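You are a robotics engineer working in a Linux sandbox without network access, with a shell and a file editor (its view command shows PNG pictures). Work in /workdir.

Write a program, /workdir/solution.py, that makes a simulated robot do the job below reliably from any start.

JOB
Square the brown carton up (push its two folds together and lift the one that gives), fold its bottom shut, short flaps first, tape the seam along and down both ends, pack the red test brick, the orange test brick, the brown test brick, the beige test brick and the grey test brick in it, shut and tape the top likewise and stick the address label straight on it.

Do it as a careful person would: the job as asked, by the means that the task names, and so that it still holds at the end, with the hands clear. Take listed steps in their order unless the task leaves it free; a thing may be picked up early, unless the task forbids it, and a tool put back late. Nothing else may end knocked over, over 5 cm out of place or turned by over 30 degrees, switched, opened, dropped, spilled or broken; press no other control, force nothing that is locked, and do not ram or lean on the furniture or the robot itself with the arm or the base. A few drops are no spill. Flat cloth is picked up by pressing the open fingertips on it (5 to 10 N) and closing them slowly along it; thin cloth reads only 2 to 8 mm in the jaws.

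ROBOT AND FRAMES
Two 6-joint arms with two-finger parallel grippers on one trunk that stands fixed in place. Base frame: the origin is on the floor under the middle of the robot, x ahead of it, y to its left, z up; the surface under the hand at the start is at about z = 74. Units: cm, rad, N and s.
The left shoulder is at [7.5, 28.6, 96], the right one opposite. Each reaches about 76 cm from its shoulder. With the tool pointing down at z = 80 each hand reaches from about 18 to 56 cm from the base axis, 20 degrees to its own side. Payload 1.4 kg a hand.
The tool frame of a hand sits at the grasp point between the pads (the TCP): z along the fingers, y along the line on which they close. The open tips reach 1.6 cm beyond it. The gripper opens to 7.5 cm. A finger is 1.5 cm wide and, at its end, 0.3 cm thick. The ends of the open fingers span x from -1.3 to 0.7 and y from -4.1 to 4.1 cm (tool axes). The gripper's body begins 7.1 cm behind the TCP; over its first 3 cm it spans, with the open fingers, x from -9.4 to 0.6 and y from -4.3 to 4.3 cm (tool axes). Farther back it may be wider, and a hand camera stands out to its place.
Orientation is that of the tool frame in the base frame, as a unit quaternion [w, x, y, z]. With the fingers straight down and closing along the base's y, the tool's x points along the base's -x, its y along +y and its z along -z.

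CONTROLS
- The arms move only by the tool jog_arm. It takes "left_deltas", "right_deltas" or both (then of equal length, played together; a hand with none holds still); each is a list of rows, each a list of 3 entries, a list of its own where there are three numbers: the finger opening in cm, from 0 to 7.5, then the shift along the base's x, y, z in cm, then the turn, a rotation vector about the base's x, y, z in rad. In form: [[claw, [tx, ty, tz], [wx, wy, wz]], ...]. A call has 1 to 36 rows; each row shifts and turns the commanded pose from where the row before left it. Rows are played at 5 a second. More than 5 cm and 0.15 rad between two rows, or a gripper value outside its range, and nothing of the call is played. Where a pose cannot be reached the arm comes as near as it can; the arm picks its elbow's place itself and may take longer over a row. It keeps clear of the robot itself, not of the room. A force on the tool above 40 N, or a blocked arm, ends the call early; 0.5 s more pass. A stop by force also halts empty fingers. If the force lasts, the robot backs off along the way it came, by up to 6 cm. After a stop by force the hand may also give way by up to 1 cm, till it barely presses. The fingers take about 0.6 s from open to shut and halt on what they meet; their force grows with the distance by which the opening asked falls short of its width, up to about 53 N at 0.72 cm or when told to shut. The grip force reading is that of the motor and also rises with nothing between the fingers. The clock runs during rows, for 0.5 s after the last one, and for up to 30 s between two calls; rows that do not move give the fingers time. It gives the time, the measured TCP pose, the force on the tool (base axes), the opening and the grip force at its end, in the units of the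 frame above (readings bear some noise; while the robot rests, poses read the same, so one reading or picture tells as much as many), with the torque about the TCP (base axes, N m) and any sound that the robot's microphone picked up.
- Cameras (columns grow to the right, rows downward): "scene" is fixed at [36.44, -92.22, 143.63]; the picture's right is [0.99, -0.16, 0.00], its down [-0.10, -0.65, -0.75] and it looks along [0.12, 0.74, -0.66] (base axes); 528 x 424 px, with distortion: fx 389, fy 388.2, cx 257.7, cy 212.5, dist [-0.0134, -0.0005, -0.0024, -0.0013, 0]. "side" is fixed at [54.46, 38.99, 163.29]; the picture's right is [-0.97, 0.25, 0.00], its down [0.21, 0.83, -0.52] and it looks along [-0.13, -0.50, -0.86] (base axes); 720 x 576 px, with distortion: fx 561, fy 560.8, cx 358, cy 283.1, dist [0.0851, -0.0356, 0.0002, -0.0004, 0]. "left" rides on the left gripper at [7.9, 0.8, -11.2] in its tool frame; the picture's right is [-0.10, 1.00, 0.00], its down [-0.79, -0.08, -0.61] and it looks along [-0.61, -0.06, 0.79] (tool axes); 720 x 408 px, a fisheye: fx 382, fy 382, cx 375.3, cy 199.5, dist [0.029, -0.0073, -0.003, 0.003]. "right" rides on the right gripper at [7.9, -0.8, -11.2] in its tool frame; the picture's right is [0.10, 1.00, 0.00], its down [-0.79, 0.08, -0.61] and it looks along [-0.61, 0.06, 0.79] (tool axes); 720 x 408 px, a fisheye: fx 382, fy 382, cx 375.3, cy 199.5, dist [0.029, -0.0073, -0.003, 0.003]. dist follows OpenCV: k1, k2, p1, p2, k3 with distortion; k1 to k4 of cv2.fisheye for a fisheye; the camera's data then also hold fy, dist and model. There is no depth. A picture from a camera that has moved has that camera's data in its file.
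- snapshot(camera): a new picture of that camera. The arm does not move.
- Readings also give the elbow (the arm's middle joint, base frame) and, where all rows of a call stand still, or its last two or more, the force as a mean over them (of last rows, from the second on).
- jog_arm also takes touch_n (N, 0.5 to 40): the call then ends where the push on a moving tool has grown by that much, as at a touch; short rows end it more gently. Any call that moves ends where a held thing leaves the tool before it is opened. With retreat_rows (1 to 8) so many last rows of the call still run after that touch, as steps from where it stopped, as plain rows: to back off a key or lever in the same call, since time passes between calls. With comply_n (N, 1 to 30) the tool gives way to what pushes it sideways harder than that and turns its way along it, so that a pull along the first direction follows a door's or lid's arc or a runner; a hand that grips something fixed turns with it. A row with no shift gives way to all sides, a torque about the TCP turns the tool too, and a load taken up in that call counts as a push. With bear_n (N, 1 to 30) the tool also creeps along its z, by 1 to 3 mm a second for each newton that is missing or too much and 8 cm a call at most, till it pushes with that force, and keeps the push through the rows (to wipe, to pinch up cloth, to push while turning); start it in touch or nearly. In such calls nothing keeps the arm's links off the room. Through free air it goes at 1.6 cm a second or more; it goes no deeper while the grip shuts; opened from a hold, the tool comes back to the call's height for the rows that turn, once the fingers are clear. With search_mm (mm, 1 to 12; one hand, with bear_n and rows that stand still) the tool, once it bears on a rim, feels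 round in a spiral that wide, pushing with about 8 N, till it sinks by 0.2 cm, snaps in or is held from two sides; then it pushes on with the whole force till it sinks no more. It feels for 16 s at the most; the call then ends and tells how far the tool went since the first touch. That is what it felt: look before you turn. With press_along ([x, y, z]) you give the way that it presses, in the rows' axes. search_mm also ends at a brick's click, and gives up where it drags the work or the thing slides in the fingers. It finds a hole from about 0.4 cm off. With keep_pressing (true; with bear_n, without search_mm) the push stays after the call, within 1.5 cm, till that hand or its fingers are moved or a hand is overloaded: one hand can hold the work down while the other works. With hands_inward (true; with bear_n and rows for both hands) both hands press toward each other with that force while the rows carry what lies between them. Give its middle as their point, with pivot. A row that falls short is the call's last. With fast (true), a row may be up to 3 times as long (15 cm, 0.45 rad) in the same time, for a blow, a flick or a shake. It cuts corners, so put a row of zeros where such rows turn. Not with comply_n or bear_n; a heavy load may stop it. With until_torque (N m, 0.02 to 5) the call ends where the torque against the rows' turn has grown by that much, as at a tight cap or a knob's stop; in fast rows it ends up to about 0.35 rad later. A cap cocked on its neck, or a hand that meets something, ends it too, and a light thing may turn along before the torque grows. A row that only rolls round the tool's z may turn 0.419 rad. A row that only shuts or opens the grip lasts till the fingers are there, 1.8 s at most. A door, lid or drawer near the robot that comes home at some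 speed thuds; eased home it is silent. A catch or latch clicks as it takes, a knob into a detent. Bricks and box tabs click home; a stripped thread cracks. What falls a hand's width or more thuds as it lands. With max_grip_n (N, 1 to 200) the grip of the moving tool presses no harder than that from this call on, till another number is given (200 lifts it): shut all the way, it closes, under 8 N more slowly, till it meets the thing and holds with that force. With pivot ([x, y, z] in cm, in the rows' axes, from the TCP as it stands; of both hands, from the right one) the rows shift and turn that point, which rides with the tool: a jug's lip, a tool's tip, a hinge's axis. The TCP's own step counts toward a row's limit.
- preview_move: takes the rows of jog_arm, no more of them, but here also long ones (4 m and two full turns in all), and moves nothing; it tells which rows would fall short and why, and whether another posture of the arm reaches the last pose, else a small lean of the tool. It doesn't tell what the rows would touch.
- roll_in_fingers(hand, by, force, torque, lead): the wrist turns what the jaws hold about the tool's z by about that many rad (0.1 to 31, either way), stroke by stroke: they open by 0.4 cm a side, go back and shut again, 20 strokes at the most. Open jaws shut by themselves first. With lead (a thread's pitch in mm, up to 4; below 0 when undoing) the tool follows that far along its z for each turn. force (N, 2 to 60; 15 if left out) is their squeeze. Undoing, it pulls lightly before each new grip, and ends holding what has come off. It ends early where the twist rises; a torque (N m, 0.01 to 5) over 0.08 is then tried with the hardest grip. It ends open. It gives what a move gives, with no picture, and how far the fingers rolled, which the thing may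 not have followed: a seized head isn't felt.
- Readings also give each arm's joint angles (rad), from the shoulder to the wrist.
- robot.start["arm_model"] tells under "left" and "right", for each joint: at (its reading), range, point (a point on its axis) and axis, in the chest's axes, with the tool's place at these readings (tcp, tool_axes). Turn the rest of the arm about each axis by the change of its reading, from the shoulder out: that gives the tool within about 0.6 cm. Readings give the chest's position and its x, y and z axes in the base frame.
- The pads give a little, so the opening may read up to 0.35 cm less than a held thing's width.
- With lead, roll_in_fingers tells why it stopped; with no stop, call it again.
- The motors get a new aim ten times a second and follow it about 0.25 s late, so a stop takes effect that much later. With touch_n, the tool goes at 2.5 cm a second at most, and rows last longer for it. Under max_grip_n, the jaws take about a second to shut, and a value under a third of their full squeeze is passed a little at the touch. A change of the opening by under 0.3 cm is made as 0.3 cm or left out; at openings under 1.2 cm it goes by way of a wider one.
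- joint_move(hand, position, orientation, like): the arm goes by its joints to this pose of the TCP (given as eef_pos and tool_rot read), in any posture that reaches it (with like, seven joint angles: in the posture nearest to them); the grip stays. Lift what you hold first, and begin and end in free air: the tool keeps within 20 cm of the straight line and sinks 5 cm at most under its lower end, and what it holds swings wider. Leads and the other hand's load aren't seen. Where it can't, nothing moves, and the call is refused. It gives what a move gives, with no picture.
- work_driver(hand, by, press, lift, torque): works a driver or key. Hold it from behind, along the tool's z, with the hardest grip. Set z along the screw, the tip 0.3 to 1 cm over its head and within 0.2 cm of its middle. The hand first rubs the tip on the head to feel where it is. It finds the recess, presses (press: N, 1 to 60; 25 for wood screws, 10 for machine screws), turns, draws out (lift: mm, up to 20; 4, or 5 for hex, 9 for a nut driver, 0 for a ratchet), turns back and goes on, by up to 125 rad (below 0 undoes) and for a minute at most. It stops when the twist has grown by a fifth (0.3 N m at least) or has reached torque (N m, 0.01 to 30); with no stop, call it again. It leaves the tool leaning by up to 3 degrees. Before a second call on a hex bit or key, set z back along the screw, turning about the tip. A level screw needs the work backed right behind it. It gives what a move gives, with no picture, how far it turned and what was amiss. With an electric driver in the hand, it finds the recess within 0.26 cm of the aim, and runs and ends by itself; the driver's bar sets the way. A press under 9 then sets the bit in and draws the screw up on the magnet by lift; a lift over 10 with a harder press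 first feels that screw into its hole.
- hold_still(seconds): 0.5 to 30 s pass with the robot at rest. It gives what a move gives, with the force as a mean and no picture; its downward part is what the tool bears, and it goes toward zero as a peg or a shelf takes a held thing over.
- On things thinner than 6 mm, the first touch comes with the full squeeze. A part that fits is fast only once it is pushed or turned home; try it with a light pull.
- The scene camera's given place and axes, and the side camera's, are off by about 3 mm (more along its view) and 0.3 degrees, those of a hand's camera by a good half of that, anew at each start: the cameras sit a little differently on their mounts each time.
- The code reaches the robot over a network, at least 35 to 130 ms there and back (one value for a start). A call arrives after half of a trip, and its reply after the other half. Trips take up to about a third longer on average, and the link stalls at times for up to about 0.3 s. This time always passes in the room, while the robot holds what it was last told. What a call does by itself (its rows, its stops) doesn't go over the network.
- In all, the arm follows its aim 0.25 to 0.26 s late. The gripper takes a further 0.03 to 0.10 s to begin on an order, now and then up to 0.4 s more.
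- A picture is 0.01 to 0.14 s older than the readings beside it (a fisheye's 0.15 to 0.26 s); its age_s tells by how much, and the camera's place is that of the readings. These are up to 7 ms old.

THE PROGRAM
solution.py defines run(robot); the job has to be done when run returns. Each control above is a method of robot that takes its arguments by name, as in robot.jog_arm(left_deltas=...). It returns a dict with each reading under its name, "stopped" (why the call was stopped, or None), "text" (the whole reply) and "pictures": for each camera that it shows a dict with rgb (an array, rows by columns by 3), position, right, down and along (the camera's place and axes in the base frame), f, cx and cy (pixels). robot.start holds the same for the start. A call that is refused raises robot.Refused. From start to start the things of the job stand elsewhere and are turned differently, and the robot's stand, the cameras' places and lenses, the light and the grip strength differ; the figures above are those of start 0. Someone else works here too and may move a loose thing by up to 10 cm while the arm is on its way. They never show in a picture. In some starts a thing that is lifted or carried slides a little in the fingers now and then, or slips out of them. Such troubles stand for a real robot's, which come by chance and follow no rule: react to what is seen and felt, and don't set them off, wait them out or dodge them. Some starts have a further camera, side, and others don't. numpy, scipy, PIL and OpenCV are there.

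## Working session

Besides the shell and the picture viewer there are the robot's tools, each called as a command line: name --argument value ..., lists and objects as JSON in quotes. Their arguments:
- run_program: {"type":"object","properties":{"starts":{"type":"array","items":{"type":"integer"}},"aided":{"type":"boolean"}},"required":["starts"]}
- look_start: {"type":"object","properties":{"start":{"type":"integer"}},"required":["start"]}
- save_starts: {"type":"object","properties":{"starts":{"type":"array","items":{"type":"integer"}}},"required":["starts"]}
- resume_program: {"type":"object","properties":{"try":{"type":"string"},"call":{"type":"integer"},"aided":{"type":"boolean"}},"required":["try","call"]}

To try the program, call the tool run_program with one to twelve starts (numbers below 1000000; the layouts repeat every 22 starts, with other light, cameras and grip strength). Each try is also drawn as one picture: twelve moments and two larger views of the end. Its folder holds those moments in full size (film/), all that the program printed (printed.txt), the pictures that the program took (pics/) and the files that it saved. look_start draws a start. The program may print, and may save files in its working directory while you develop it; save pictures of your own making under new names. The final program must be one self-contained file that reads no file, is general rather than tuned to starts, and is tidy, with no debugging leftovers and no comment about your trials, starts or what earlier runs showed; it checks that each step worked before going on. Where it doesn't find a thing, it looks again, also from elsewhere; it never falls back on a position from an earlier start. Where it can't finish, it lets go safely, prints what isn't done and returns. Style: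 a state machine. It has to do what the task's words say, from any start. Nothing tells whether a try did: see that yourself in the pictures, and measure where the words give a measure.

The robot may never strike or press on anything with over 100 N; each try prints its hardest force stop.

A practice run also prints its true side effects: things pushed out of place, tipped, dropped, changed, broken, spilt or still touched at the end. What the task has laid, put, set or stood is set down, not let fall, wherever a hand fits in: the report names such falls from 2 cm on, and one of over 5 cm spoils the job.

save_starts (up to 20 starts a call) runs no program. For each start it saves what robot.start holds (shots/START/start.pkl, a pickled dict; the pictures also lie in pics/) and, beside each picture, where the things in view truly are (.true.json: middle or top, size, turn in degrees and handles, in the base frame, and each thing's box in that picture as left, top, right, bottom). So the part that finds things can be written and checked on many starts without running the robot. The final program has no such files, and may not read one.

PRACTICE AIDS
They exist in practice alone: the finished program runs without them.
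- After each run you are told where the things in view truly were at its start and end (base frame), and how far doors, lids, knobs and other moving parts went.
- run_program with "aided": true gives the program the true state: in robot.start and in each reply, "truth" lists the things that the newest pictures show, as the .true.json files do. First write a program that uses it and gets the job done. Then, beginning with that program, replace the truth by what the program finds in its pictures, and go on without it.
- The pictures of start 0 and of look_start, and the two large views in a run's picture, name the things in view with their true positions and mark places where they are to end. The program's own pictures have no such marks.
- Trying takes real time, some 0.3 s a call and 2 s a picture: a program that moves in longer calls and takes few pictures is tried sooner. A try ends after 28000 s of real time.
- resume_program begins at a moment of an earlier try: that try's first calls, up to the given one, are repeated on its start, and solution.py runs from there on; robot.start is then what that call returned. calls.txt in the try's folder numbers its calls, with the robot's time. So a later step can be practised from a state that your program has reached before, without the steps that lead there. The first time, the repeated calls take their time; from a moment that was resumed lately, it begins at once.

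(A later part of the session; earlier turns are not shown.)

```bash
cd /workdir && cat src/c_clear.py src/c_shapes.py src/d_eyes.py
```

```text
class Block:
    """An upright or tilted box that the hands keep clear of."""

    def __init__(self, pose, size):
        self.pose, self.half = pose, np.asarray(size, float) / 2

    def distance(self, points):
        q = np.abs(self.pose.inv()(points)) - self.half
        return np.linalg.norm(np.maximum(q, 0), axis=-1) + np.minimum(q.max(-1), 0)


def finger_balls(opening):
    """Spheres (x, y, z, radius) in the tool frame that fill the two wedge-shaped fingers."""
    balls = []
    for t in np.linspace(0, 1, 9):
        r = 0.15 + 1.2 * t
        for x in np.linspace(0.7 - r, -1.3 - 8.1 * t + r, 2 + int(4 * t)):
            balls += [(x, side * (opening / 2 + r), 1.45 - 8.4 * t, r) for side in (1, -1)]
    return np.array(balls)


def arm_balls(hand, pose, opening):
    """Spheres in the base frame that fill the fingers, the hand, its camera, the wrist and the forearm."""
    arm = ARMS[hand]
    own = [(x, y, -8.6, 1.6) for x in (-7.9, -5.6, -3.2, -0.9) for y in (-2.8, 0, 2.8)]
    own += [(-4.4, 0, z, 3.1) for z in (-11.5, -14)]
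    own += [(x, -0.1 * arm.sign * x, -11.8, 0.7) for x in np.linspace(0, 7, 6)] + [(8.6, -0.8 * arm.sign, -12.1, 2.0)]
    balls = np.vstack([finger_balls(opening), own])
    balls[:, :3] = pose(balls[:, :3])
    _, axes, at = arm.chain(arm.solve(pose)[0])
    up, fore = -arm.sign * axes[4], unit(turn(axes[2], arm.FORE_TILT) @ (at[3] - at[2]))
    rest = [(*at[4], 3.6), (*(at[4] + 4 * up), 3.4), (*(at[4] + 7.5 * up), 3.0), (*at[3], 4.0)]
    rest += [(*(at[3] - t * fore), 3.2) for t in np.linspace(4, 24, 6)]
    rest += [(*(at[1] + t * (at[2] - at[1])), 4.2) for t in np.linspace(0, 1, 7)]
    return np.vstack([balls, rest])


def clearance(balls, blocks):
    """The least gap between spheres and blocks."""
    return min(((block.distance(balls[:, :3]) - balls[:, 3]).min() for block in blocks), default=np.inf)


# Colours as the logarithms of red over green and green over blue, lit and shaded, with the range of the
# logarithm of brightness. All are taken relative to the table, which cancels the light and the camera's cast.
COLOURS = {
    "card": ((0.29, 0.39), (0.36, 0.50), (-1.0, 0.6)),
    "red": ((0.70, 0.22), (0.95, 0.29), (-1.4, 0.1)),
    "orange": ((0.58, 0.52), (0.69, 0.74), (-1.2, 0.3)),
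    "brown": ((0.33, 0.25), (0.45, 0.35), (-1.4, -0.1)),
    "beige": ((0.22, 0.39), (0.26, 0.48), (-0.7, 0.6)),
    "grey": ((0.11, 0.09), (0.10, 0.07), (-0.9, 0.3)),
    "white": ((0.06, 0.04), (0.14, 0.12), (0.35, 1.2)),
    "plastic": ((0.75, 0.05), (1.25, 0.25), (-1.0, 0.5)),
    "tape": ((0.38, 0.55), (0.62, 1.00), (-1.0, 0.5)),
    "hole": (None, None, (-9, -0.8)),
}


def likeness(features, colour):
    """From 0 to 1: how well pixels (brightness and two colour ratios) match a colour."""
    lit, shaded, (dark, bright) = COLOURS[colour]
    miss = (np.maximum(dark - features[..., 0], 0) + np.maximum(features[..., 0] - bright, 0)) ** 2 / 0.2 ** 2
    if lit:
        span, off = np.float32(shaded) - np.float32(lit), features[..., 1:] - np.float32(lit)
        off = off - np.clip(off @ span / (span @ span), 0, 1)[..., None] * span
        miss = miss + (off ** 2).sum(-1) / (0.045 + 0.1 * math.hypot(*lit)) ** 2
    return np.exp(-0.5 * miss ** 1.5)


class Prism:
    """A convex outline, counter-clockwise in the x-y plane, drawn out along z; it keeps points along its edges."""

    def __init__(self, outline, low, high, colour, spacing=0.8):
        outline = np.array(outline, float)
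        n = len(outline)
        sides = np.roll(outline, -1, 0) - outline
        normals = np.array([unit((dy, -dx, 0)) for dx, dy in sides])
        self.normals = np.vstack([normals, -Z, Z])
        self.offsets = np.r_[(normals[:, :2] * outline).sum(1), -low, high]
        self.corners = np.array([(*p, z) for z in (low, high) for p in outline])
        self.colour = colour
        edges = [(i + k * n, (i + 1) % n + k * n, i, n + k) for i in range(n) for k in (0, 1)]
        edges += [(i, i + n, i, (i - 1) % n) for i in range(n) if high - low > spacing]
        marks = []
        for a, b, *faces in edges:
            a, b = self.corners[a], self.corners[b]
            count = max(1, round(np.linalg.norm(b - a) / spacing))
            marks += [(*(a + (k + 0.5) / count * (b - a)), *unit(b - a), *faces) for k in range(count)]
        marks = np.array(marks)
        self.points, self.ways, self.faces = marks[:, :3], marks[:, 3:6], marks[:, 6:].astype(int)

    def contour(self, eye):
        """The edge points on the outline as seen from a place, and the way out across it at each."""
        front = (self.normals @ eye > self.offsets)[self.faces]
        keep = front[:, 0] != front[:, 1]
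        points = self.points[keep]
        out = np.cross(self.ways[keep], points - eye)
        out *= np.sign((out * self.normals[self.faces[keep]].sum(1)).sum(1))[:, None]
        return points, out / np.maximum(np.linalg.norm(out, axis=1), 1e-9)[:, None]

    def hit(self, eye, points):
        """At what fraction of the way from the eye to each point the ray enters; infinite where it misses."""
        rates = (points - eye) @ self.normals.T
        at = (self.offsets - self.normals @ eye) / np.where(np.abs(rates) < 1e-9, 1e-9, rates)
        enter, leave = np.where(rates < 0, at, 0).max(1), np.where(rates < 0, np.inf, at).min(1)
        return np.where(enter < leave, enter, np.inf)


def slab(xs, ys, zs, colour, spacing=0.8):
    return Prism([(xs[0], ys[0]), (xs[1], ys[0]), (xs[1], ys[1]), (xs[0], ys[1])], *zs, colour, spacing)


def disc(x, y, radius, zs, colour, sides=24):
    angles = np.linspace(0, 2 * np.pi, sides, endpoint=False)
    return Prism(np.c_[x + radius * np.cos(angles), y + radius * np.sin(angles)], *zs, colour, 1.5)


# The carton's frame lies in the middle of its upper opening: x across the seam and away from the robot, y along it.
LENGTH, WIDTH, WALL, FLAP, BOARD = 24.7, 17.7, 10.1, 8.6, 0.35
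SHORT, LONG = 12.2, 8.7  # from the middle to the hinges of the short and the long flaps
SKIN = (-BOARD / 2, BOARD / 2)
WALLS = (slab(SKIN, (-12.2, 12.2), (-WALL, 0), "card", 1.0), slab(SKIN, (-8.7, 8.7), (0.3 - WALL, -0.3), "card", 1.0))
FLAPS = (slab(SKIN, (-11.9, 11.9), (0, FLAP), "card", 1.0), slab(SKIN, (-8.2, 8.2), (0, FLAP), "card", 1.0))
SPREAD, SHUT = (0, 0, 0, 0), (90, 90, 90, 90)


def carton(pose, upper, lower, angle=90):
    """The carton's panels; its flaps' angles go far, left, near, right, and angle is that between its walls."""
    across = 17 * (turn(Z, angle) @ -Y)
    near_left, near_right = vec(-8.5, 12, 0), vec(-8.5, -12, 0)
    corners = (near_right + across, near_left + across, near_left, near_right)
    parts = []
    for i in range(4):
        a, b = corners[i], corners[(i + 1) % 4]
        out = unit(np.cross(b - a, Z))
        wall = pose * Pose((a + b) / 2 + BOARD / 2 * out, frame(Z, out))
        sunk = BOARD * (i % 2)
        parts += [(wall, WALLS[i % 2]), (wall * Pose(-sunk * Z, turn(Y, -upper[i])), FLAPS[i % 2]),
                  (wall * Pose((sunk - WALL) * Z, turn(Y, 180 + lower[i])), FLAPS[i % 2])]
    return parts


LYING = Pose((-WALL / 2, 0, WIDTH / 2), turn(Y, -90))  # the carton's frame above the middle of the wall it lies on

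BRICK = vec(9.0, 4.2, 3.2)
BRICK_COLOURS = ("red", "orange", "brown", "beige", "grey")
BRICK_BODIES = {c: slab(*np.outer(BRICK, (-0.5, 0.5)), c, 0.6) for c in BRICK_COLOURS}
BRICK_HOLES = [disc(x, 0, 0.7, (1.58, 1.62), "hole", 10) for x in (-2.6, 0, 2.6)]


def brick(pose, colour):
    return [(pose, part) for part in (BRICK_BODIES[colour], *BRICK_HOLES)]


# The gun's frame lies in its roller: x from the handle towards the roller, y towards the roll.
ROLLER, HANDLE, BALANCE = 1.2, vec(-23.3, 3.2, 0), vec(-12, 5, 0)
GUN = [slab((-29.3, -17.3), (2.0, 4.4), (-1.6, 1.6), "plastic"), disc(-10.5, 6.1, 5.3, (-2.4, 2.4), "tape"),
       disc(-10.5, 6.1, 3.6, (2.4, 2.7), "plastic")]

LABEL = slab((-3.8, 3.8), (-5.7, 5.7), (-0.02, 0.02), "white")
LABEL_HEIGHT = 7.5


class Thing:
    """Something in the pictures: shape(numbers) lists its prisms with their poses, and x, y and yaw come first."""

    def __init__(self, shape, numbers, spread=()):
        self.shape, self.numbers = shape, np.array(numbers, float)
        self.spread = np.r_[np.tile((10, 10, 30), len(numbers) > len(spread)), spread]
        self.expected = self.numbers.copy()
        self.seen = self.matched = 0

    def parts(self):
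        return self.shape(self.numbers)

    def sure(self, count, share=0.55):
        """Whether enough of its outline was in view and lay where the fit has it."""
        return self.matched >= count and self.matched >= share * self.seen


class Shot:
    """A picture in terms of brightness and colour ratios, with the camera that took it and what the arms hide."""

    def __init__(self, name, picture, rig):
        self.name, self.picture = name, picture
        self.given = Pose(picture["position"], np.column_stack([picture[k] for k in ("right", "down", "along")]))
        self.joints = {h: rig.joints(h) for h in HANDS}
        self.widths = {h: rig.width(h) for h in HANDS}
        self.wobble = np.zeros(6)
        logs = np.log(cv2.GaussianBlur(np.float32(picture["rgb"]), (0, 0), 0.7) + 8)
        self.features = np.dstack([logs.mean(2), logs[..., 0] - logs[..., 1], logs[..., 1] - logs[..., 2]])
        self.pose = self.free = None
        self.maps = {}

    def place(self, error, wobble):
        """Where the camera truly was, given its calibration and this picture's own small error."""
        pose = self.given
        if self.name in HANDS:
            arm, joints = Arm(self.name, error[6:]), self.joints[self.name]
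            pose = arm.chain(joints + arm.offsets)[0] * NOMINAL[self.name].chain(joints)[0].inv() * pose
        return pose * nudge(error[:6] + wobble)

    def project(self, points):
        local = (np.asarray(points, np.float32) - np.float32(self.pose.p)) @ np.float32(self.pose.R)
        x, y, z = np.moveaxis(local, -1, 0)
        lens = self.picture
        k = [float(v) for v in lens.get("dist", np.zeros(5))]
        if lens.get("model") == "fisheye":
            r = np.hypot(x, y) + 1e-9
            t = np.minimum(np.arctan2(r, z), 1.5)
            s = t * t
            gain = t * (1 + s * (k[0] + s * (k[1] + s * (k[2] + s * k[3])))) / r
            x, y = x * gain, y * gain
        else:
            z = np.maximum(z, 0.9 * np.hypot(x, y) + 1e-6)
            x, y = x / z, y / z
            s = x * x + y * y
            gain = 1 + s * (k[0] + s * (k[1] + s * k[4]))
            x, y = (x * gain + 2 * k[2] * x * y + k[3] * (s + 2 * x * x), y * gain + k[2] * (s + 2 * y * y) + 2 * k[3] * x * y)
        return np.float32(np.stack([lens["f"] * x + lens["cx"], lens.get("fy", lens["f"]) * y + lens["cy"]], -1) - 0.5)

    def scale(self, points):
        """Pixels per cm at these points."""
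        return self.picture["f"] / np.linalg.norm(np.asarray(points) - self.pose.p, axis=-1)

    @staticmethod
    def sample(image, pixels):
        """The image at a grid of pixels; zero outside it."""
        return cv2.remap(image, np.float32(pixels), None, cv2.INTER_LINEAR)

    def mask_arms(self):
        free = np.ones(self.features.shape[:2], np.float32)
        for hand, arm in ARMS.items():
            balls = arm_balls(hand, arm.chain(self.joints[hand] + arm.offsets)[0], self.widths[hand])
            own = hand == self.name
            balls = balls[self.pose.inv()(balls[:, :3])[:, 2] > (2 if own else 0)]
            radii = (balls[:, 3] + (0.35 if own else 1.0)) * self.scale(balls[:, :3])
            for (u, v), radius in zip(self.project(balls[:, :3]), radii):
                cv2.circle(free, (int(u), int(v)), int(radius), 0, -1)
        free[:2], free[-2:], free[:, :2], free[:, -2:] = 0, 0, 0, 0
        self.free = free

    def table_colour(self):
        spots = self.project(np.dstack([*np.mgrid[34:70:1.5, -70:40:1.5], np.full((24, 74), TABLE)]))
        values = self.sample(self.features, spots)[self.sample(self.free, spots) > 0.99]
        warmth = values[:, 1] + values[:, 2]
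        return np.median(values[warmth < np.quantile(warmth, 0.35)], 0)

    def like(self, colour):
        if colour not in self.maps:
            self.maps[colour] = np.float32(likeness(self.features, colour))
        return self.maps[colour]

    def outline(self, parts, others=()):
        """For each prism, the points in view at which its colour ends: its index, points in its frame, ways out."""
        eye = self.pose.p
        found = [prism.contour(pose.inv()(eye)) for pose, prism in parts]
        owner = np.concatenate([np.full(len(points), i) for i, (points, _) in enumerate(found)])
        local = np.vstack([points for points, _ in found])
        points = np.vstack([pose(points) for (pose, _), (points, _) in zip(parts, found)])
        out = np.vstack([out @ pose.R.T for (pose, _), (_, out) in zip(parts, found)])
        colours = np.array([prism.colour for _, prism in parts])[owner]
        near = 1 - 0.4 / np.linalg.norm(points - eye, axis=1)
        keep = np.ones(len(points), bool)
        for i, (pose, prism) in enumerate([*parts, *others]):
            back = pose.inv()
            beside = prism.hit(back(eye), back(points + 0.25 * out))
            keep &= np.where((colours == prism.colour) & (i < len(parts)), np.isinf(beside), beside > near) | (owner == i)
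            keep &= (prism.hit(back(eye), back(points)) > near) | (owner == i) | (colours == "hole")
        return owner[keep], local[keep], points[keep], out[keep]

    def edges(self, parts, others, reach):
        """Looks across the outline, within reach cm, for the step from each prism's colour to another.

        Gives the points (prism's index, own frame), the normals in the picture, the offsets found and their weights."""
        owner, local, points, out = self.outline(parts, others)
        pixels = self.project(points)
        normals = self.project(points + 0.2 * out) - pixels
        normals /= np.maximum(np.linalg.norm(normals, axis=1), 1e-6)[:, None]
        keep = self.sample(self.free, pixels[None])[0] > 0.99 if len(pixels) else np.zeros(0, bool)
        owner, local, points, pixels, normals = (a[keep] for a in (owner, local, points, pixels, normals))
        if not len(owner):
            return None
        span = np.maximum(reach * self.scale(points), 2.0)
        steps = np.arange(-math.ceil(span.max()) - 3, math.ceil(span.max()) + 3.1, 0.5)
        lines = pixels[:, None] + steps[:, None] * normals[:, None]
        profile, free = self.sample(self.features, lines), self.sample(self.free, lines) > 0.99
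        like = np.zeros(free.shape)
        for i in np.unique(owner):
            like[owner == i] = likeness(profile[owner == i], parts[i][1].colour)
        change = np.linalg.norm((profile[:, 7:-3] - profile[:, 3:-7]) * (0.5, 1, 1), axis=2)
        inside, outside = np.maximum(like[:, :-10], like[:, 2:-8]), like[:, 10:]
        quality = np.sqrt(np.minimum(change, 1) * inside * (1 - 0.85 * outside)) * free[:, :-10] * free[:, 10:]
        peaks = change >= np.maximum(np.roll(change, 1, 1), np.roll(change, -1, 1))
        best = (quality * peaks * np.exp(-0.5 * (steps[5:-5] / span[:, None]) ** 2))[:, 1:-1].argmax(1) + 1
        rows = np.arange(len(best))
        before, at, after = (change[rows, best + k] for k in (-1, 0, 1))
        offsets = steps[5:-5][best] + np.clip(0.25 * (before - after) / (before - 2 * at + after - 1e-6), -0.5, 0.5)
        return owner, local, normals, offsets, np.clip((quality[rows, best] - 0.12) / 0.15, 0, 1)

    def probes(self, parts, depth, others=()):
        """Pairs of points just within and just outside the outline, by colour."""
        owner, _, points, out = self.outline(parts, others)
        colours = np.array([prism.colour for _, prism in parts])[owner]
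        depths = np.where(colours == "hole", 0.6, depth)[:, None]
        return {c: ((points - depths * out)[colours == c], (points + depths * out)[colours == c]) for c in set(colours)}

    def agreement(self, probes, shifts):
        """How well the probes match the picture, for each of many shifts of them."""
        total = np.zeros(len(shifts))
        for colour, pair in probes.items():
            inner, outer = (self.project(np.float32(p[::2]) + np.float32(shifts)[:, None]) for p in pair)
            free = self.sample(self.free, inner) * self.sample(self.free, outer)
            total += (free * (self.sample(self.like(colour), inner) - self.sample(self.like(colour), outer) - 0.2)).sum(1)
        return total


class Eyes:
    """Takes pictures, finds things in them, and calibrates the cameras and the arms' joints against each other."""

    FIXED = vec(0.25, 0.25, 0.4, 0.25, 0.25, 0.25)  # how far off a camera may sit, in cm and degrees
    RIDING = np.r_[0.15, 0.15, 0.2, 0.15, 0.15, 0.15, 0.6, 0.6, 0.6, 4, 2.5, 2.5, 0.6, 0.6, 0.6]  # then the arm's own errors
    WOBBLE = vec(0.15, 0.15, 0.15, 0.25, 0.25, 0.25)

    def __init__(self, robot, rig):
        self.robot, self.rig = robot, rig
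        self.fixed = [name for name in robot.start["pictures"] if name not in HANDS]
        self.errors = {name: np.zeros(15 if name in HANDS else 6) for name in (*self.fixed, *HANDS)}
        self.tints = {}

    def shoot(self, *names):
        return [self.develop(name, self.robot.snapshot(camera=name)["pictures"][name]) for name in names]

    def develop(self, name, picture):
        shot = Shot(name, picture, self.rig)
        shot.pose = shot.place(self.errors[name], shot.wobble)
        shot.mask_arms()
        if name not in self.tints:
            self.tints[name] = shot.table_colour()
        shot.features -= self.tints[name]
        return shot

    def search(self, thing, shots, reach, spin, step=1.0, others=()):
        """Moves a thing to where its outline matches best on a grid of places and turns. Gives the score."""
        along = np.arange(-reach, reach + 1e-6, step)
        shifts = np.array([(x, y, 0) for x in along for y in along])
        size = np.ptp(np.vstack([pose(prism.corners) for pose, prism in thing.parts()]), axis=0).max()
        best = (-np.inf,)
        for yaw in np.linspace(-spin, spin, 2 * math.ceil(math.radians(spin) * size / 2 / step / 1.3) + 1):
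            numbers = thing.numbers.copy()
            numbers[2] += yaw
            parts = thing.shape(numbers)
            scores = sum(shot.agreement(shot.probes(parts, 0.3 + step / 2, others), shifts) for shot in shots)
            numbers[:2] += shifts[scores.argmax(), :2]
            if scores.max() > best[0]:
                best = (scores.max(), numbers)
        thing.numbers = best[1]
        return best[0]

    def fit(self, things, shots, reaches=(1.2, 0.8, 0.5, 0.3, 0.3), calibrate=(), loose=1.0, others=(), moving=True):
        """Adjusts things, each picture's own error and the cameras named till the outlines lie on the edges seen."""
        blocks = [(t.numbers, t.expected, t.spread if moving else t.spread * 1e-4) for t in things]
        blocks += [(s.wobble, 0, self.WOBBLE * loose * (1 if s.name in HANDS else 0.3)) for s in shots]
        blocks += [(self.errors[name], 0, self.RIDING if name in HANDS else self.FIXED) for name in calibrate]
        ends = np.cumsum([len(block[0]) for block in blocks])
        slots = [slice(end - len(block[0]), end) for end, block in zip(ends, blocks)]
        for reach in reaches:
            shapes = [[t.shape(t.numbers + d) for d in 0.05 * np.eye(len(t.numbers) + 1, len(t.numbers), -1)] for t in things]
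            rows, offsets, weights, sigmas, whose = [], [], [], [], []
            for j, shot in enumerate(shots):
                error = self.errors[shot.name]
                shot.pose = shot.place(error, shot.wobble)
                cameras = [(slots[len(things) + j], [shot.pose * nudge(d) for d in 0.05 * np.eye(6)])]
                if shot.name in calibrate:
                    cameras += [(slots[len(things) + len(shots) + calibrate.index(shot.name)],
                                 [shot.place(error + d, shot.wobble) for d in 0.05 * np.eye(len(error))])]
                for i, variants in enumerate(shapes):
                    rest = [part for k, v in enumerate(shapes) if k != i for part in v[0]]
                    found = shot.edges(variants[0], [*rest, *others], reach)
                    if found is None:
                        continue
                    owner, local, normals, offset, weight = found
                    points, *moved = (np.einsum("nij,nj->ni", np.array([pose.R for pose, _ in parts])[owner], local)
                                      + np.array([pose.p for pose, _ in parts])[owner] for parts in variants)
                    pixels = shot.project(points)
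                    slope = np.stack([((shot.project(points + 0.1 * d) - pixels) * normals).sum(1) / 0.1 for d in np.eye(3)], 1)
                    row = np.zeros((len(points), ends[-1]))
                    for slot, places in [(slots[i], moved)] + [(s, [(shot.pose * p.inv())(points) for p in poses]) for s, poses in cameras]:
                        row[:, slot] = np.stack([((place - points) * slope).sum(1) / 0.05 for place in places], 1)
                    rows.append(row)
                    offsets.append(offset)
                    weights.append(weight)
                    sigmas.append(np.hypot(0.6, 0.1 * shot.scale(points)))
                    whose.append(np.full(len(points), i))
            for thing in things:
                thing.seen = thing.matched = 0
            if not rows:
                return
            rows, (offsets, weights, sigmas, whose) = np.vstack(rows), map(np.concatenate, (offsets, weights, sigmas, whose))
            prior = 1 / np.concatenate([block[2] for block in blocks]) ** 2
            pull = np.concatenate([block[1] - block[0] for block in blocks])
            step = np.zeros(ends[-1])
            for slack in (1 + 3 * reach, 1 + 2 * reach, 1 + reach, 1.3):
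                w = weights / sigmas ** 2 / (1 + ((offsets - rows @ step) / sigmas / slack) ** 2) ** 2
                step = np.linalg.solve(rows.T @ (rows * w[:, None]) + np.diag(prior), rows.T @ (w * offsets) + prior * pull)
            for (values, _, _), slot in zip(blocks, slots):
                values += step[slot]
            good = (weights > 0.3) & (np.abs(offsets - rows @ step) < 2.2 * sigmas)
            for i, thing in enumerate(things):
                thing.seen, thing.matched = int((whose == i).sum()), int(good[whose == i].sum())
        for shot in shots:
            shot.pose = shot.place(self.errors[shot.name], shot.wobble)

    def spots(self, colour, shots, region, height, size, count):
        """The likeliest places of a patch of colour, about size cm wide, at a height over a region of the table."""
        grid = np.mgrid[region[0]:region[1]:0.5, region[2]:region[3]:0.5]
        points = np.dstack([*grid, np.full(grid.shape[1:], height)])
        free = [shot.sample(shot.free, shot.project(points)) for shot in shots]
        votes = sum(f * shot.sample(shot.like(colour), shot.project(points)) for f, shot in zip(free, shots)) / (sum(free) + 0.3)
        votes = cv2.GaussianBlur(votes, (0, 0), size * 0.7) - 0.6 * cv2.GaussianBlur(votes, (0, 0), size * 2.5)
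        peaks = np.argwhere((votes == cv2.dilate(votes, np.ones((7, 7)))) & (votes > 0.06))
        return [points[i, j, :2] for i, j in sorted(peaks, key=lambda p: -votes[p[0], p[1]])[:count]]

    def best(self, candidates, shots, reach, spin, step=1.0, others=()):
        """Of several guesses at a thing, the one that the pictures bear out best, fitted to them."""
        if not candidates:
            return None
        thing = max(candidates, key=lambda t: self.search(t, shots, reach, spin, step, others))
        thing.expected[:3] = thing.numbers[:3]
        self.fit([thing], shots, others=others)
        return thing

    def align(self, shot, things):
        """Finds where a hand's camera, not yet calibrated, stood towards things whose places are known."""
        parts = [part for thing in things for part in thing.parts()]
        along = np.arange(-6, 6.1, 0.75)
        shifts = np.array([(x, y, 0) for x in along for y in along])
        start, best = shot.place(self.errors[shot.name], np.zeros(6)), (-np.inf,)
        centre = np.r_[(start.p + start.R[:, 2] * 25)[:2], TABLE]
        for angle, rise in itertools.product((-5, 0, 5), (-2, 0, 2)):
            shot.pose = start.turned(turn(Z, angle), centre).shifted(rise * Z)
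            scores = shot.agreement(shot.probes(parts, 0.8), shifts)
            if scores.max() > best[0]:
                best = (scores.max(), shot.pose.shifted(-shifts[scores.argmax()]))
        change = start.inv() * best[1]
        shot.wobble = np.r_[change.p, np.degrees(rotvec(change.R))]
        self.fit(things, [shot], (2.0, 1.5, 1.2, 0.8, 0.5, 0.3), loose=25, moving=False)
        return sum(thing.matched for thing in things) > max(80, 0.7 * sum(thing.seen for thing in things))

    def calibrate(self, things, shots):
        """Works out the errors of the cameras and arms from pictures of things that the fixed cameras have found."""
        used = [shot for shot in shots if shot.name not in HANDS]
        for hand in HANDS:
            own = []
            for shot in shots:
                if shot.name == hand and self.align(shot, things):
                    own.append(shot)
                    self.fit(things, own, (0.8, 0.5), calibrate=(hand,), moving=False)
            if len(own) < 3:
                return False
            used += own
        self.fit(things, used, (0.8, 0.5, 0.3, 0.3), calibrate=tuple(self.errors))
        for hand in HANDS:
            self.rig.calibrate(hand, self.errors[hand][6:])
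        for shot in shots:
            shot.pose = shot.place(self.errors[shot.name], shot.wobble * (shot in used))
            shot.mask_arms()
        return True
```

```bash
cd /workdir && cat src/e_job.py dev/harness.py dev/common.py dev/x tmp/poses.py
```

```text
ROLLER = 1.2
GUN_WEIGHT = 5.0
HANDLE, BALANCE = vec(-23.3, 3.2, 0), vec(-12, 5, 0)  # in the gun's frame: x towards the roller, y towards the roll


def on_flap(out, angle, radius, lift=0.0):
    """A point over a flap's outer face and that face's normal, in the frame of the carton's upper opening.

    out is the way that the flap's wall faces; angle is 0 for an open flap and 90 for a shut one."""
    hinge = LONG * out if out[0] else SHORT * out - 0.4 * Z
    fold = turn(np.cross(out, Z), angle)
    return hinge + fold @ (radius * Z + lift * out), fold @ out


def gun_lying(x, y, yaw):
    """The gun on its side with the middle of its handle at a place on the table."""
    return Pose(vec(x, y, TABLE + 2.9) - turn(Z, yaw) @ HANDLE, turn(Z, yaw))


CARRY = Pose((-20.3, 3.2, -0.4), frame(turn(Y, -20) @ -Z, -X))  # grips on the gun: camera away from the roller
WORK = Pose((-19.3, 3.2, -0.4), frame(turn(Y, -15) @ -Z, X))  # and towards it
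STAGE = gun_lying(36, -63, 35)  # where both grips are within reach


class Job:
    def __init__(self, robot, rig):
        self.robot, self.rig = robot, rig

    def at(self, hand, R, point, force=(0, 0, 0)):
        """The command that holds the fingertips at a point of the carton, pushing with a force."""
        return ARMS[hand].lean(self.box * tip(R, point), self.box.R @ vec(*force))

    def bearing(self, pose, force):
        """The command with which the left hand exerts a force at a pose, or as much of it as the soft arm allows."""
        force = self.box.R @ vec(*force)
        reach = pose.gap(ARMS["left"].lean(pose, force))[0]
        return ARMS["left"].lean(pose, force * min(1.0, 8.4 / max(reach, 1e-6)))

    def bear_down(self, pose, push):
        """Presses the left fingertips down at a pose, from the height at which they are read to be."""
        self.rest = pose.shifted((self.rig.pose("left")(TIP) - pose(TIP)) * Z)
        self.rig.move(left=self.bearing(self.rest, (0, 0, -push)), speed=1, rest=2)

    # ---- standing the carton up

    def tip_up(self, lying, depth, bend):
        """Pinches the upper flap of the lying carton and stands the carton on its far end at the work place.

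        lying is the middle of its walls, and depth is how far the far end lies from there."""
        rig = self.rig

        def pinch(middle, angle, bent):
            walls = middle * Pose(R=turn(Y, angle))
            return walls * Pose((-WALL / 2, 0, LONG), turn(Y, -bent)) * Pose((-6.8, 0, 0), frame(X, -Y))

        grip = pinch(lying, 0, -15)
        ahead = grip.shifted(-5 * lying.R[:, 0] - 1.4 * Z)
        rig.move(right=[Pose(ahead.p + 8 * Z, rig.aim["right"].towards(ahead, 0.8).R), ahead], claws={"right": OPEN})
        rig.move(right=grip.shifted(-1.4 * Z), speed=1.5)
        rig.move(right=grip.shifted(-0.5 * Z), speed=0.7, claws={"right": 0}, rest=3)
        self.note("pinched")
        edge_from = lying * Pose((depth, 0, -WIDTH / 2))
        edge_to = self.place * Pose((-WIDTH / 2, 0, 0))
        path = []
        for part, angle, bent, lift in ((0.25, 20, -10, 2), (0.65, 40, -8, 2.5), (1, 55, -7, 2), (1, 57, -5, -0.7),
                                        (1, 68, 0.1 * bend, -0.7), (1, 80, 0.6 * bend, -0.7), (1, 90, bend, -0.7)):
            edge = edge_from.towards(edge_to, part).shifted(lift * Z)
            path.append(pinch(edge * Pose(turn(Y, angle) @ vec(-depth, 0, WIDTH / 2)), angle, bent))
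        rig.move(right=path, speed=1.2, spin=4, rest=2)
        self.note("stood")
        rig.grip("right", 5)
        out = path[-1].shifted(-6 * path[-1].R[:, 2]).turned(turn(self.place.R[:, 1], -15))
        rig.move(right=[out, Pose((30, -46, 110), heading(0, 45))])

    # ---- flaps

    def poke(self, hand, side, angle, push=0.0, lift=0.5):
        """The closed fingertips on the short flap at the left (side 1) or the right (side -1)."""
        point, normal = on_flap(side * Y, angle, 6.5, lift)
        if hand == "left":
            R = heading(-75, np.interp(angle, [0, 90], [28, 38]))
        elif side < 0:
            R = plumb(np.interp(angle, [0, 90, 148], [32, 18, 10]), np.interp(angle, [0, 90, 148], [5, -22, -32]))
        else:
            R = plumb(np.interp(angle, [40, 90, 148], [25, 18, 10]), np.interp(angle, [40, 90, 148], [-18, -5, 8]))
        return self.at(hand, R, point, -push * normal)

    def short_flaps(self, deepest):
        rig = self.rig
        ready = {"left": self.poke("left", 1, 0, lift=3), "right": self.poke("right", -1, 0, lift=3)}
        rig.move(**{h: [p.shifted(6 * Z), p] for h, p in ready.items()}, claws={"left": 0, "right": 0})
        sweep = ((0, 0), (15, 3), (30, 4), (50, 4), (70, 4), (88, 3))
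        rig.move(left=[self.poke("left", 1, a, f) for a, f in sweep],
                 right=[self.poke("right", -1, a, f) for a, f in sweep], speed=1)
        self.note("both")
        rig.move(right=[self.poke("right", -1, a, 4) for a in (110, 125, deepest)], speed=1)
        rig.wait(8)
        self.note("right over")
        rig.move(right=[self.poke("right", -1, a) for a in (120, 90, 65)],
                 left=[self.poke("left", 1, a) for a in (70, 45, 25)], speed=1.5)
        back = self.at("left", heading(-75, 35), (0, LENGTH / 2 + 0.5, -3))
        rig.move(left=[self.poke("left", 1, 0, lift=4), back.shifted(2 * self.box.R[:, 1]), back])
        rig.move(right=[self.poke("right", 1, 40, lift=5), self.poke("right", 1, 40)])
        rig.move(right=[self.poke("right", 1, a, 4) for a in (65, 90, 110, 125, deepest)], speed=1)
        rig.wait(8)
        self.note("left over")
        rig.move(right=[self.poke("right", 1, a) for a in (120, 90, 65)], speed=1.5)
        rig.move(right=rig.aim["right"].shifted(8 * Z), left=back.shifted(6 * self.box.R[:, 1] + 8 * Z))

    def on_near(self, across, height, dip, force=(0, 0, 0)):
        return self.at("right", heading(12, dip), (across, -3, height), force)

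    def on_far(self, angle, roll, opening=0.0, radius=7.0, force=(0, 0, 0), along=8.0, dip=20):
        """The left hand with its far finger on the far flap, rolled with it by so much."""
        rolled = turn(-Y, roll)
        point = on_flap(X, angle, radius, 0.17)[0] + along * Y - rolled @ X * max(opening, 0.35) / 2
        return self.at("left", rolled @ heading(-90, dip), point, force)

    def long_flaps(self):
        rig = self.rig
        ready = self.on_far(0, 0, along=15)
        rig.move(right=[self.on_near(-12, 14, 45), self.on_near(-12, 7.3, 45)], left=[ready.shifted(3 * Z), ready],
                 claws={"right": 0, "left": OPEN})
        rig.move(left=self.on_far(0, 0), speed=1.5)
        rig.move(left=self.on_far(0, 0, force=(0, 0, -1)), claws={"left": 0}, rest=3)
        self.note("pinched")
        held = rig.pose("left").inv() * self.box

        def follow():
            moved = rig.pose("left") * held
            shift = rig.pose("left")(TIP) - (self.box * held.inv())(TIP)
            self.box = self.box.turned(turn(Z, wrap(yaw_of(moved) - yaw_of(self.box))), (self.box * held.inv())(TIP)).shifted(shift * [1, 1, 0])
            self.note("follow %s %.0f" % (self.box.p, yaw_of(self.box)))

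        rig.move(right=[self.on_near(-9, 7.3, 45, (2, 0, 0)), self.on_near(-5.5, 6.5, 45, (6, 0, -2))],
                 left=[self.on_far(0, 0, force=(-2, 0, -1)), self.on_far(0, 0, force=(-6, 0, -1))], speed=1, rest=2)
        self.note("near 1")
        rig.move(right=self.on_near(-3, 4, 50, (4, 0, -5)), left=self.on_far(0, 0, force=(-4, 0, -1)), speed=1, rest=2)
        follow()
        rig.move(right=self.on_near(-3, 0.3, 55, (0, 0, -8)), left=self.on_far(0, 0, force=(0, 0, -1)), speed=1, rest=2)
        follow()
        rig.move(left=[self.on_far(a, a + 6, force=(0, 0, -1)) for a in (20, 40, 60, 72)], speed=1, spin=5, rest=15)
        self.note("far 72")
        rig.move(left=[self.on_far(a, a, force=(0, 0, -1)) for a in (58, 45)], speed=1, spin=5)
        rig.play({"left": [(self.on_far(45, roll, w, 7.5, (-1, 0, -1)), w)
                           for roll, w in zip(np.linspace(45, 0, 10), np.linspace(1.5, 6, 10))]})
        self.note("opened")
        for angle, dip, push, w in ((45, 24, 0, 6), (60, 30, 4, 5), (75, 36, 5, 4), (90, 42, 6, 4)):
            normal = on_flap(X, angle, 0)[1]
            rig.move(left=self.on_far(angle, 0, w, 7, -push * normal, 6, dip).shifted(0.6 * Z), claws={"left": w}, speed=1)
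        for _ in range(2):
            self.bear_down(self.box * tip(heading(-90, 42), (0, 6, 0)), 11)
        self.note("pressed")
        rig.move(right=[self.on_near(-5, 6, 50), self.on_near(-10, 12, 50).shifted(-8 * Y)])

    # ---- the gun

    def with_gun(self, gun):
        """The command under which the right hand carries the gun at a pose."""
        return ARMS["right"].lean(gun * self.gun_grip, GUN_WEIGHT * Z, gun(BALANCE))

    def take_gun(self, gun, grip):
        rig, hold = self.rig, gun * grip
        rig.glide(right=hold.shifted(8 * Z), claws={"right": 6})
        rig.settle(right=hold.shifted(8 * Z))
        rig.move(right=hold, speed=1.5, rest=2)
        rig.grip("right", 0)
        self.gun_grip = grip
        rig.move(right=[self.with_gun(gun), self.with_gun(gun.shifted(5 * Z))], speed=1)

    def lay_gun(self, gun):
        rig = self.rig
        rig.glide(right=self.with_gun(gun.shifted(5 * Z)))
        rig.settle(right=gun.shifted(5 * Z) * self.gun_grip)
        rig.move(right=[self.with_gun(gun.shifted(0.5 * Z)), gun * self.gun_grip], speed=0.7, rest=2)
        rig.grip("right", 6)
        rig.move(right=rig.aim["right"].shifted(8 * Z), speed=2)

    # ---- tape

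    def roller(self, along, height, slope, force=(0, 0, 0)):
        """The command for the gun's roller at a point over the seam; slope is the handle's, 90 when upright."""
        nose = -(turn(X, slope) @ Y)
        gun = self.box * Pose((0, along, height), np.column_stack([nose, np.cross(-X, nose), -X]))
        arm = ARMS["right"]
        pose = arm.lean(gun * self.gun_grip, self.box.R @ vec(*force), gun.p)
        return arm.lean(pose, GUN_WEIGHT * Z, gun(BALANCE))

    def round_edge(self, side, angle, slope, push):
        """The roller on the carton's upper edge at one end; angle is 0 on the top and 90 on the wall."""
        normal = turn(X, -side * angle) @ Z
        _, along, height = vec(0, side * LENGTH / 2, 0.17) + ROLLER * normal
        return self.roller(along, height, slope, -push * normal)

    def tape(self, tail=5.5):
        rig, end = self.rig, LENGTH / 2 + ROLLER

        def straddle(sideways):
            return self.bearing(self.rest, (0, sideways, -11))

        rig.move(right=[self.roller(-end - 5, 2, 95), self.roller(-end - 2, -tail, 105)])
        rig.move(right=self.roller(-end, -tail, 105), speed=0.7)
        rig.move(right=self.roller(-end, -tail, 105, (0, 4, 0)), left=straddle(-3), speed=0.5, rest=2)
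        self.note("on wall", ["scene"])
        rig.move(right=self.roller(-end, 0, 105, (0, 4, 1)), speed=0.4)
        self.note("wall up", ["scene"])
        rig.move(right=[self.round_edge(-1, a, h, f) for a, h, f in ((60, 100, 4), (30, 92, 5), (0, 85, 7))],
                 left=[straddle(-2.5), straddle(-1.5), straddle(0)], speed=0.4, spin=3)
        self.note("edge", ["scene"])
        rig.move(right=self.roller(-3, 1.37, 80, (0, 1, -9)), speed=0.6)
        self.note("half", ["scene"])

        def hold(height, force=(0, 0, 0)):
            return self.at("left", heading(-120, 24), (6.3, 8, height), force)

        rig.move(left=[self.at("left", heading(-90, 38), (0, 5, 2)), hold(3)], speed=1.5)
        rig.move(left=[hold(0.6), hold(0.6, (0, 0, -3))], claws={"left": 0}, speed=1)
        self.bear_down(hold(0.6), 9)
        self.note("hold", ["scene"])
        rig.move(right=[self.roller(4, 1.37, 50, (0, 1, -9)), self.roller(10, 1.37, 30, (0, 1, -8))], speed=0.6, spin=3)
        self.note("top", ["scene"])
        edge = ((0, 25, 6), (30, 22, 4), (60, 20, 4), (90, 18, 4))
        rig.move(right=[self.round_edge(1, a, h, f) for a, h, f in edge],
                 left=[self.bearing(self.rest, (0, 3 * a / 90, -9)) for a, _, _ in edge], speed=0.4, spin=3)
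        self.note("edge", ["scene"])
        rig.move(right=self.roller(end, -tail, 18, (0, -4, -1)), speed=0.4)
        self.note("down", ["scene"])
        rig.move(right=self.roller(end + 0.3, -tail, 18), left=self.bearing(self.rest, (0, 0, -3)), speed=0.5)
        rig.move(left=[hold(5), self.at("left", heading(-110, 20), (12, 26, 12)), Pose((44, 22, 98), heading(-70, 25))])
        self.note("free", ["left"])
        for slope in (45, 60, 72):
            rig.move(right=self.roller(end + 0.3, -tail, slope), speed=1, spin=3)
            self.note("tilt %d" % slope, ["left"])
        rig.move(right=self.roller(end + 6, -tail, 72), speed=0.7)
        self.note("cut", ["left"])
        rig.move(right=self.roller(end + 6, 8, 65))
        self.note("up", ["left"])


# ---------------------------------------------------------------- dev harness
import pickle as _pk, os as _os, glob as _glob, time as _time, sys as _sys
np.set_printoptions(precision=2, suppress=True, linewidth=200)
_LOG = open('log.txt', 'w', buffering=1)
_print = print
def print(*a, **k): _print(*a, **k, file=_LOG)
_STD = ('time:', 'left_', 'right_', 'chest ', 'right joints', 'left joints', 'taken')


class Spy:
    def __init__(self, robot):
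        self._r = robot; self.start = robot.start; self.Refused = robot.Refused; self.n = 0; self.truth = robot.start.get('truth'); self.verbose = True; self.hist = []; self.rig = None; self.extra = {}

    def __getattr__(self, name):
        f = getattr(self._r, name)

        def call(**kw):
            self.flush()
            r = f(**kw)
            self.n += 1
            if r.get('truth') is not None: self.truth = r['truth']
            self.pending = self.n
            if name not in ('snapshot', 'preview_move'):
                notes = [l for l in r['text'].split('\n') if l.strip() and not l.startswith(_STD)]
                if self.verbose or notes or r['stopped']:
                    hs = [h for h in HANDS if h + '_deltas' in kw or kw.get('hand') == h] or HANDS
                    print('#%d t%.0f %s' % (self.n, r['time'], name[:3]), ' | '.join('%s p%s F%s w%.2f' % (h[0], np.round(r[h + '_eef_pos'], 1), np.round(r.get(h + '_mean force', r[h + '_wrist_force']), 0), r[h + '_grip_width']) for h in hs), ' // '.join(notes).replace('the force on the tool changed by as much as was asked','TOUCH').replace("; the commanded pose now lies on the row's line, as far along as the tool got",' (aim on line)')[:400])
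            elif name == 'preview_move':
                print('#%d preview' % self.n, r['text'][:500])
            return r
        return call

    pending = None

    def flush(self):
        if self.pending and self.rig is not None:
            n = self.pending; self.pending = None
            self.saved[n] = _pk.dumps(dict(aim={h: (self.rig.aim[h].p, self.rig.aim[h].R) for h in HANDS}, sent={h: (self.rig.sent[h].p, self.rig.sent[h].R) for h in HANDS}, drag=self.rig.drag, claw=self.rig.claw, extra=self.extra, last={k: v for k, v in self.rig.last.items() if k not in ('pictures', 'truth', 'arm_model')}))

    def dump(self):
        self.flush()
        _pk.dump((self.model, self.saved), open('ckpt.pkl', 'wb'))


def boot(robot):
    spy = Spy(robot); spy.saved = {}
    if RESUME:
        spy.model, saved = _pk.load(open(_glob.glob('/workdir/runs/%03d_*/ckpt.pkl' % RESUME[0])[0], 'rb'))
        spy.n = RESUME[1]; spy.saved = {k: v for k, v in saved.items() if k <= spy.n}
        st = _pk.loads(saved[spy.n]); spy.extra = st['extra']
        rig = Rig(spy); rig.aim = {h: Pose(*st['aim'][h]) for h in HANDS}; rig.claw = st['claw']; rig.sent = {h: Pose(*st.get('sent', st['aim'])[h]) for h in HANDS}; rig.drag = st.get('drag', rig.drag)
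        if 'left_eef_pos' not in rig.last: rig.last = st['last']
    else:
        spy.model = {k: robot.start[k] for k in ('arm_model', 'chest position')}
        rig = Rig(spy)
    spy.rig = rig
    return spy, rig


def T(spy, name):
    th = spy.truth['things'] if isinstance(spy.truth, dict) else spy.truth
    return [t for t in th if t['name'] == name]


def report(spy, tag='', cams=()):
    seen = {}
    for c in cams:
        spy.snapshot(camera=c)
        for t in (spy.truth['things'] if isinstance(spy.truth, dict) else spy.truth or []): seen[t['name']] = t
    if not cams:
        for t in (spy.truth['things'] if isinstance(spy.truth, dict) else spy.truth or []): seen[t['name']] = t
    out = []
    for n, t in sorted(seen.items()):
        if 'now' in t: out.append('%s %.0f' % (''.join(w[0] if w != 'back' else 'k' for w in n.split()[2:]), t['now']))
    for n in ('brown carton', 'red tape gun'):
        if n in seen: t = seen[n]; out.append('%s %s yaw %s tilt %s' % (n[-6:], t['centre'], t.get('yaw'), t.get('tilt')))
    print('   TRUE', tag, '; '.join(out))
    return seen


def run(robot):
    spy, rig = boot(robot)
    try:
        experiment(spy, rig)
    finally:
        spy.dump()


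def make_job(spy,rig):
    job=Job(spy,rig); job.note=lambda tag,cams=(): report(spy,tag,cams); spy.verbose=False
    return job


def gun_grip(g, nose_side, at=-20.3, dz=-0.4):
    g = math.radians(g)
    return Pose((at, 3.2, dz), frame((math.sin(g), 0, -math.cos(g)), (1 if nose_side else -1, 0, 0)))


def show(spy, name):
    for t in T(spy, name): print('   ', {k: v for k, v in t.items() if k not in ('box',)})


def true_gun(spy, guess):
    """Full true pose of the gun from centre, handle and tilt (guess picks the branch)."""
    t = T(spy, 'red tape gun')[0]
    c, hd = np.array(t['centre']), np.array(t['handles'][0])
    def res(w):
        R = from_rotvec(w) @ guess.R
        return np.r_[R @ vec(9.34, 1.70, 0) - (c - hd), (R[2, 2] - math.cos(math.radians(t['tilt']))) * 9, 0.5 * w]
    R = from_rotvec(least_squares(res, np.zeros(3)).x) @ guess.R
    return Pose(c + R @ vec(13.96, -4.9, 0), R)


def aim(az,el,xh): e=math.radians(el); return frame(math.cos(e)*(turn(Z,az)@X)-math.sin(e)*Z,xh)


def true_box(spy,cams=('side','scene'),top=92.7):
    seen=report(spy,'box',cams); t=seen['brown carton inside']
    return Pose((*t['top'][:2],top),turn(Z,wrap(t['yaw']+90,180)))
def gun_true_grip(spy,rig,job):
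    job.gun_grip=gun_grip(15,True,at=-19.3)
    rig.move(right=rig.aim['right'].shifted(14*Z)); rig.move(right=job.roller(-20,3,90),spin=5)
    report(spy,'upright',['scene']); t=true_gun(spy,rig.pose('right')*job.gun_grip.inv())
    job.gun_grip=B=t.inv()*rig.pose('right'); spy.extra['B']=(B.p,B.R); print('B',B.p)
def gun_note(spy,rig,job):
    def note(tag,cams=()):
        report(spy,tag,cams); G=rig.pose('right')*job.gun_grip.inv(); g=job.box.inv()*G
        t=job.box.inv()*true_gun(spy,G) if T(spy,'red tape gun') else g
        print('      roller true',t.p.round(1),t.R[:,2],'h %.0f'%math.degrees(math.atan2(-t.R[2,0],-t.R[1,0])),'read',g.p.round(1),'left',(job.box.inv()*rig.pose('left'))(TIP).round(1))
    job.note=note

def seen_gun(spy,cams=('right',)):
    report(spy,'gun',cams); t=T(spy,'red tape gun')[0]; h=t['handles'][0]; d=np.array(t['centre'])-h
    return gun_lying(h[0],h[1],math.degrees(math.atan2(d[1],d[0]))-10.3)
#!/bin/bash
# usage: dev/x [try call] < experiment source
cd /workdir; mkdir -p exps; n=$(ls exps | wc -l); cat > exps/e$n.py
if [ -n "$1" ]; then R="($((10#$1)), $2)"; else R=None; fi
(cat src/a_base.py src/b_rig.py $(ls src/[c-z]_*.py) dev/harness.py $(ls dev/common.py 2>/dev/null) exps/e$n.py; echo; echo "RESUME = $R") > solution.py; python3 -m py_compile solution.py && echo built e$n
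SURVEY = (
    (Pose((33, 24, 100), heading(-5, 72)), Pose((33, -52, 100), heading(-15, 75))),
    (Pose((42, 28, 98), frame(-Z - 0.2 * Y + 0.2 * X, Y)), Pose((44, -28, 98), frame(-Z + 0.25 * X, Y))),
    (Pose((44, 6, 98), frame(-Z + 0.3 * X, -Y)), Pose((40, -42, 97), heading(55, 62))),
    (Pose((40, 10, 97), heading(-72, 52)), Pose((28, -36, 97), heading(10, 52))),
)
```

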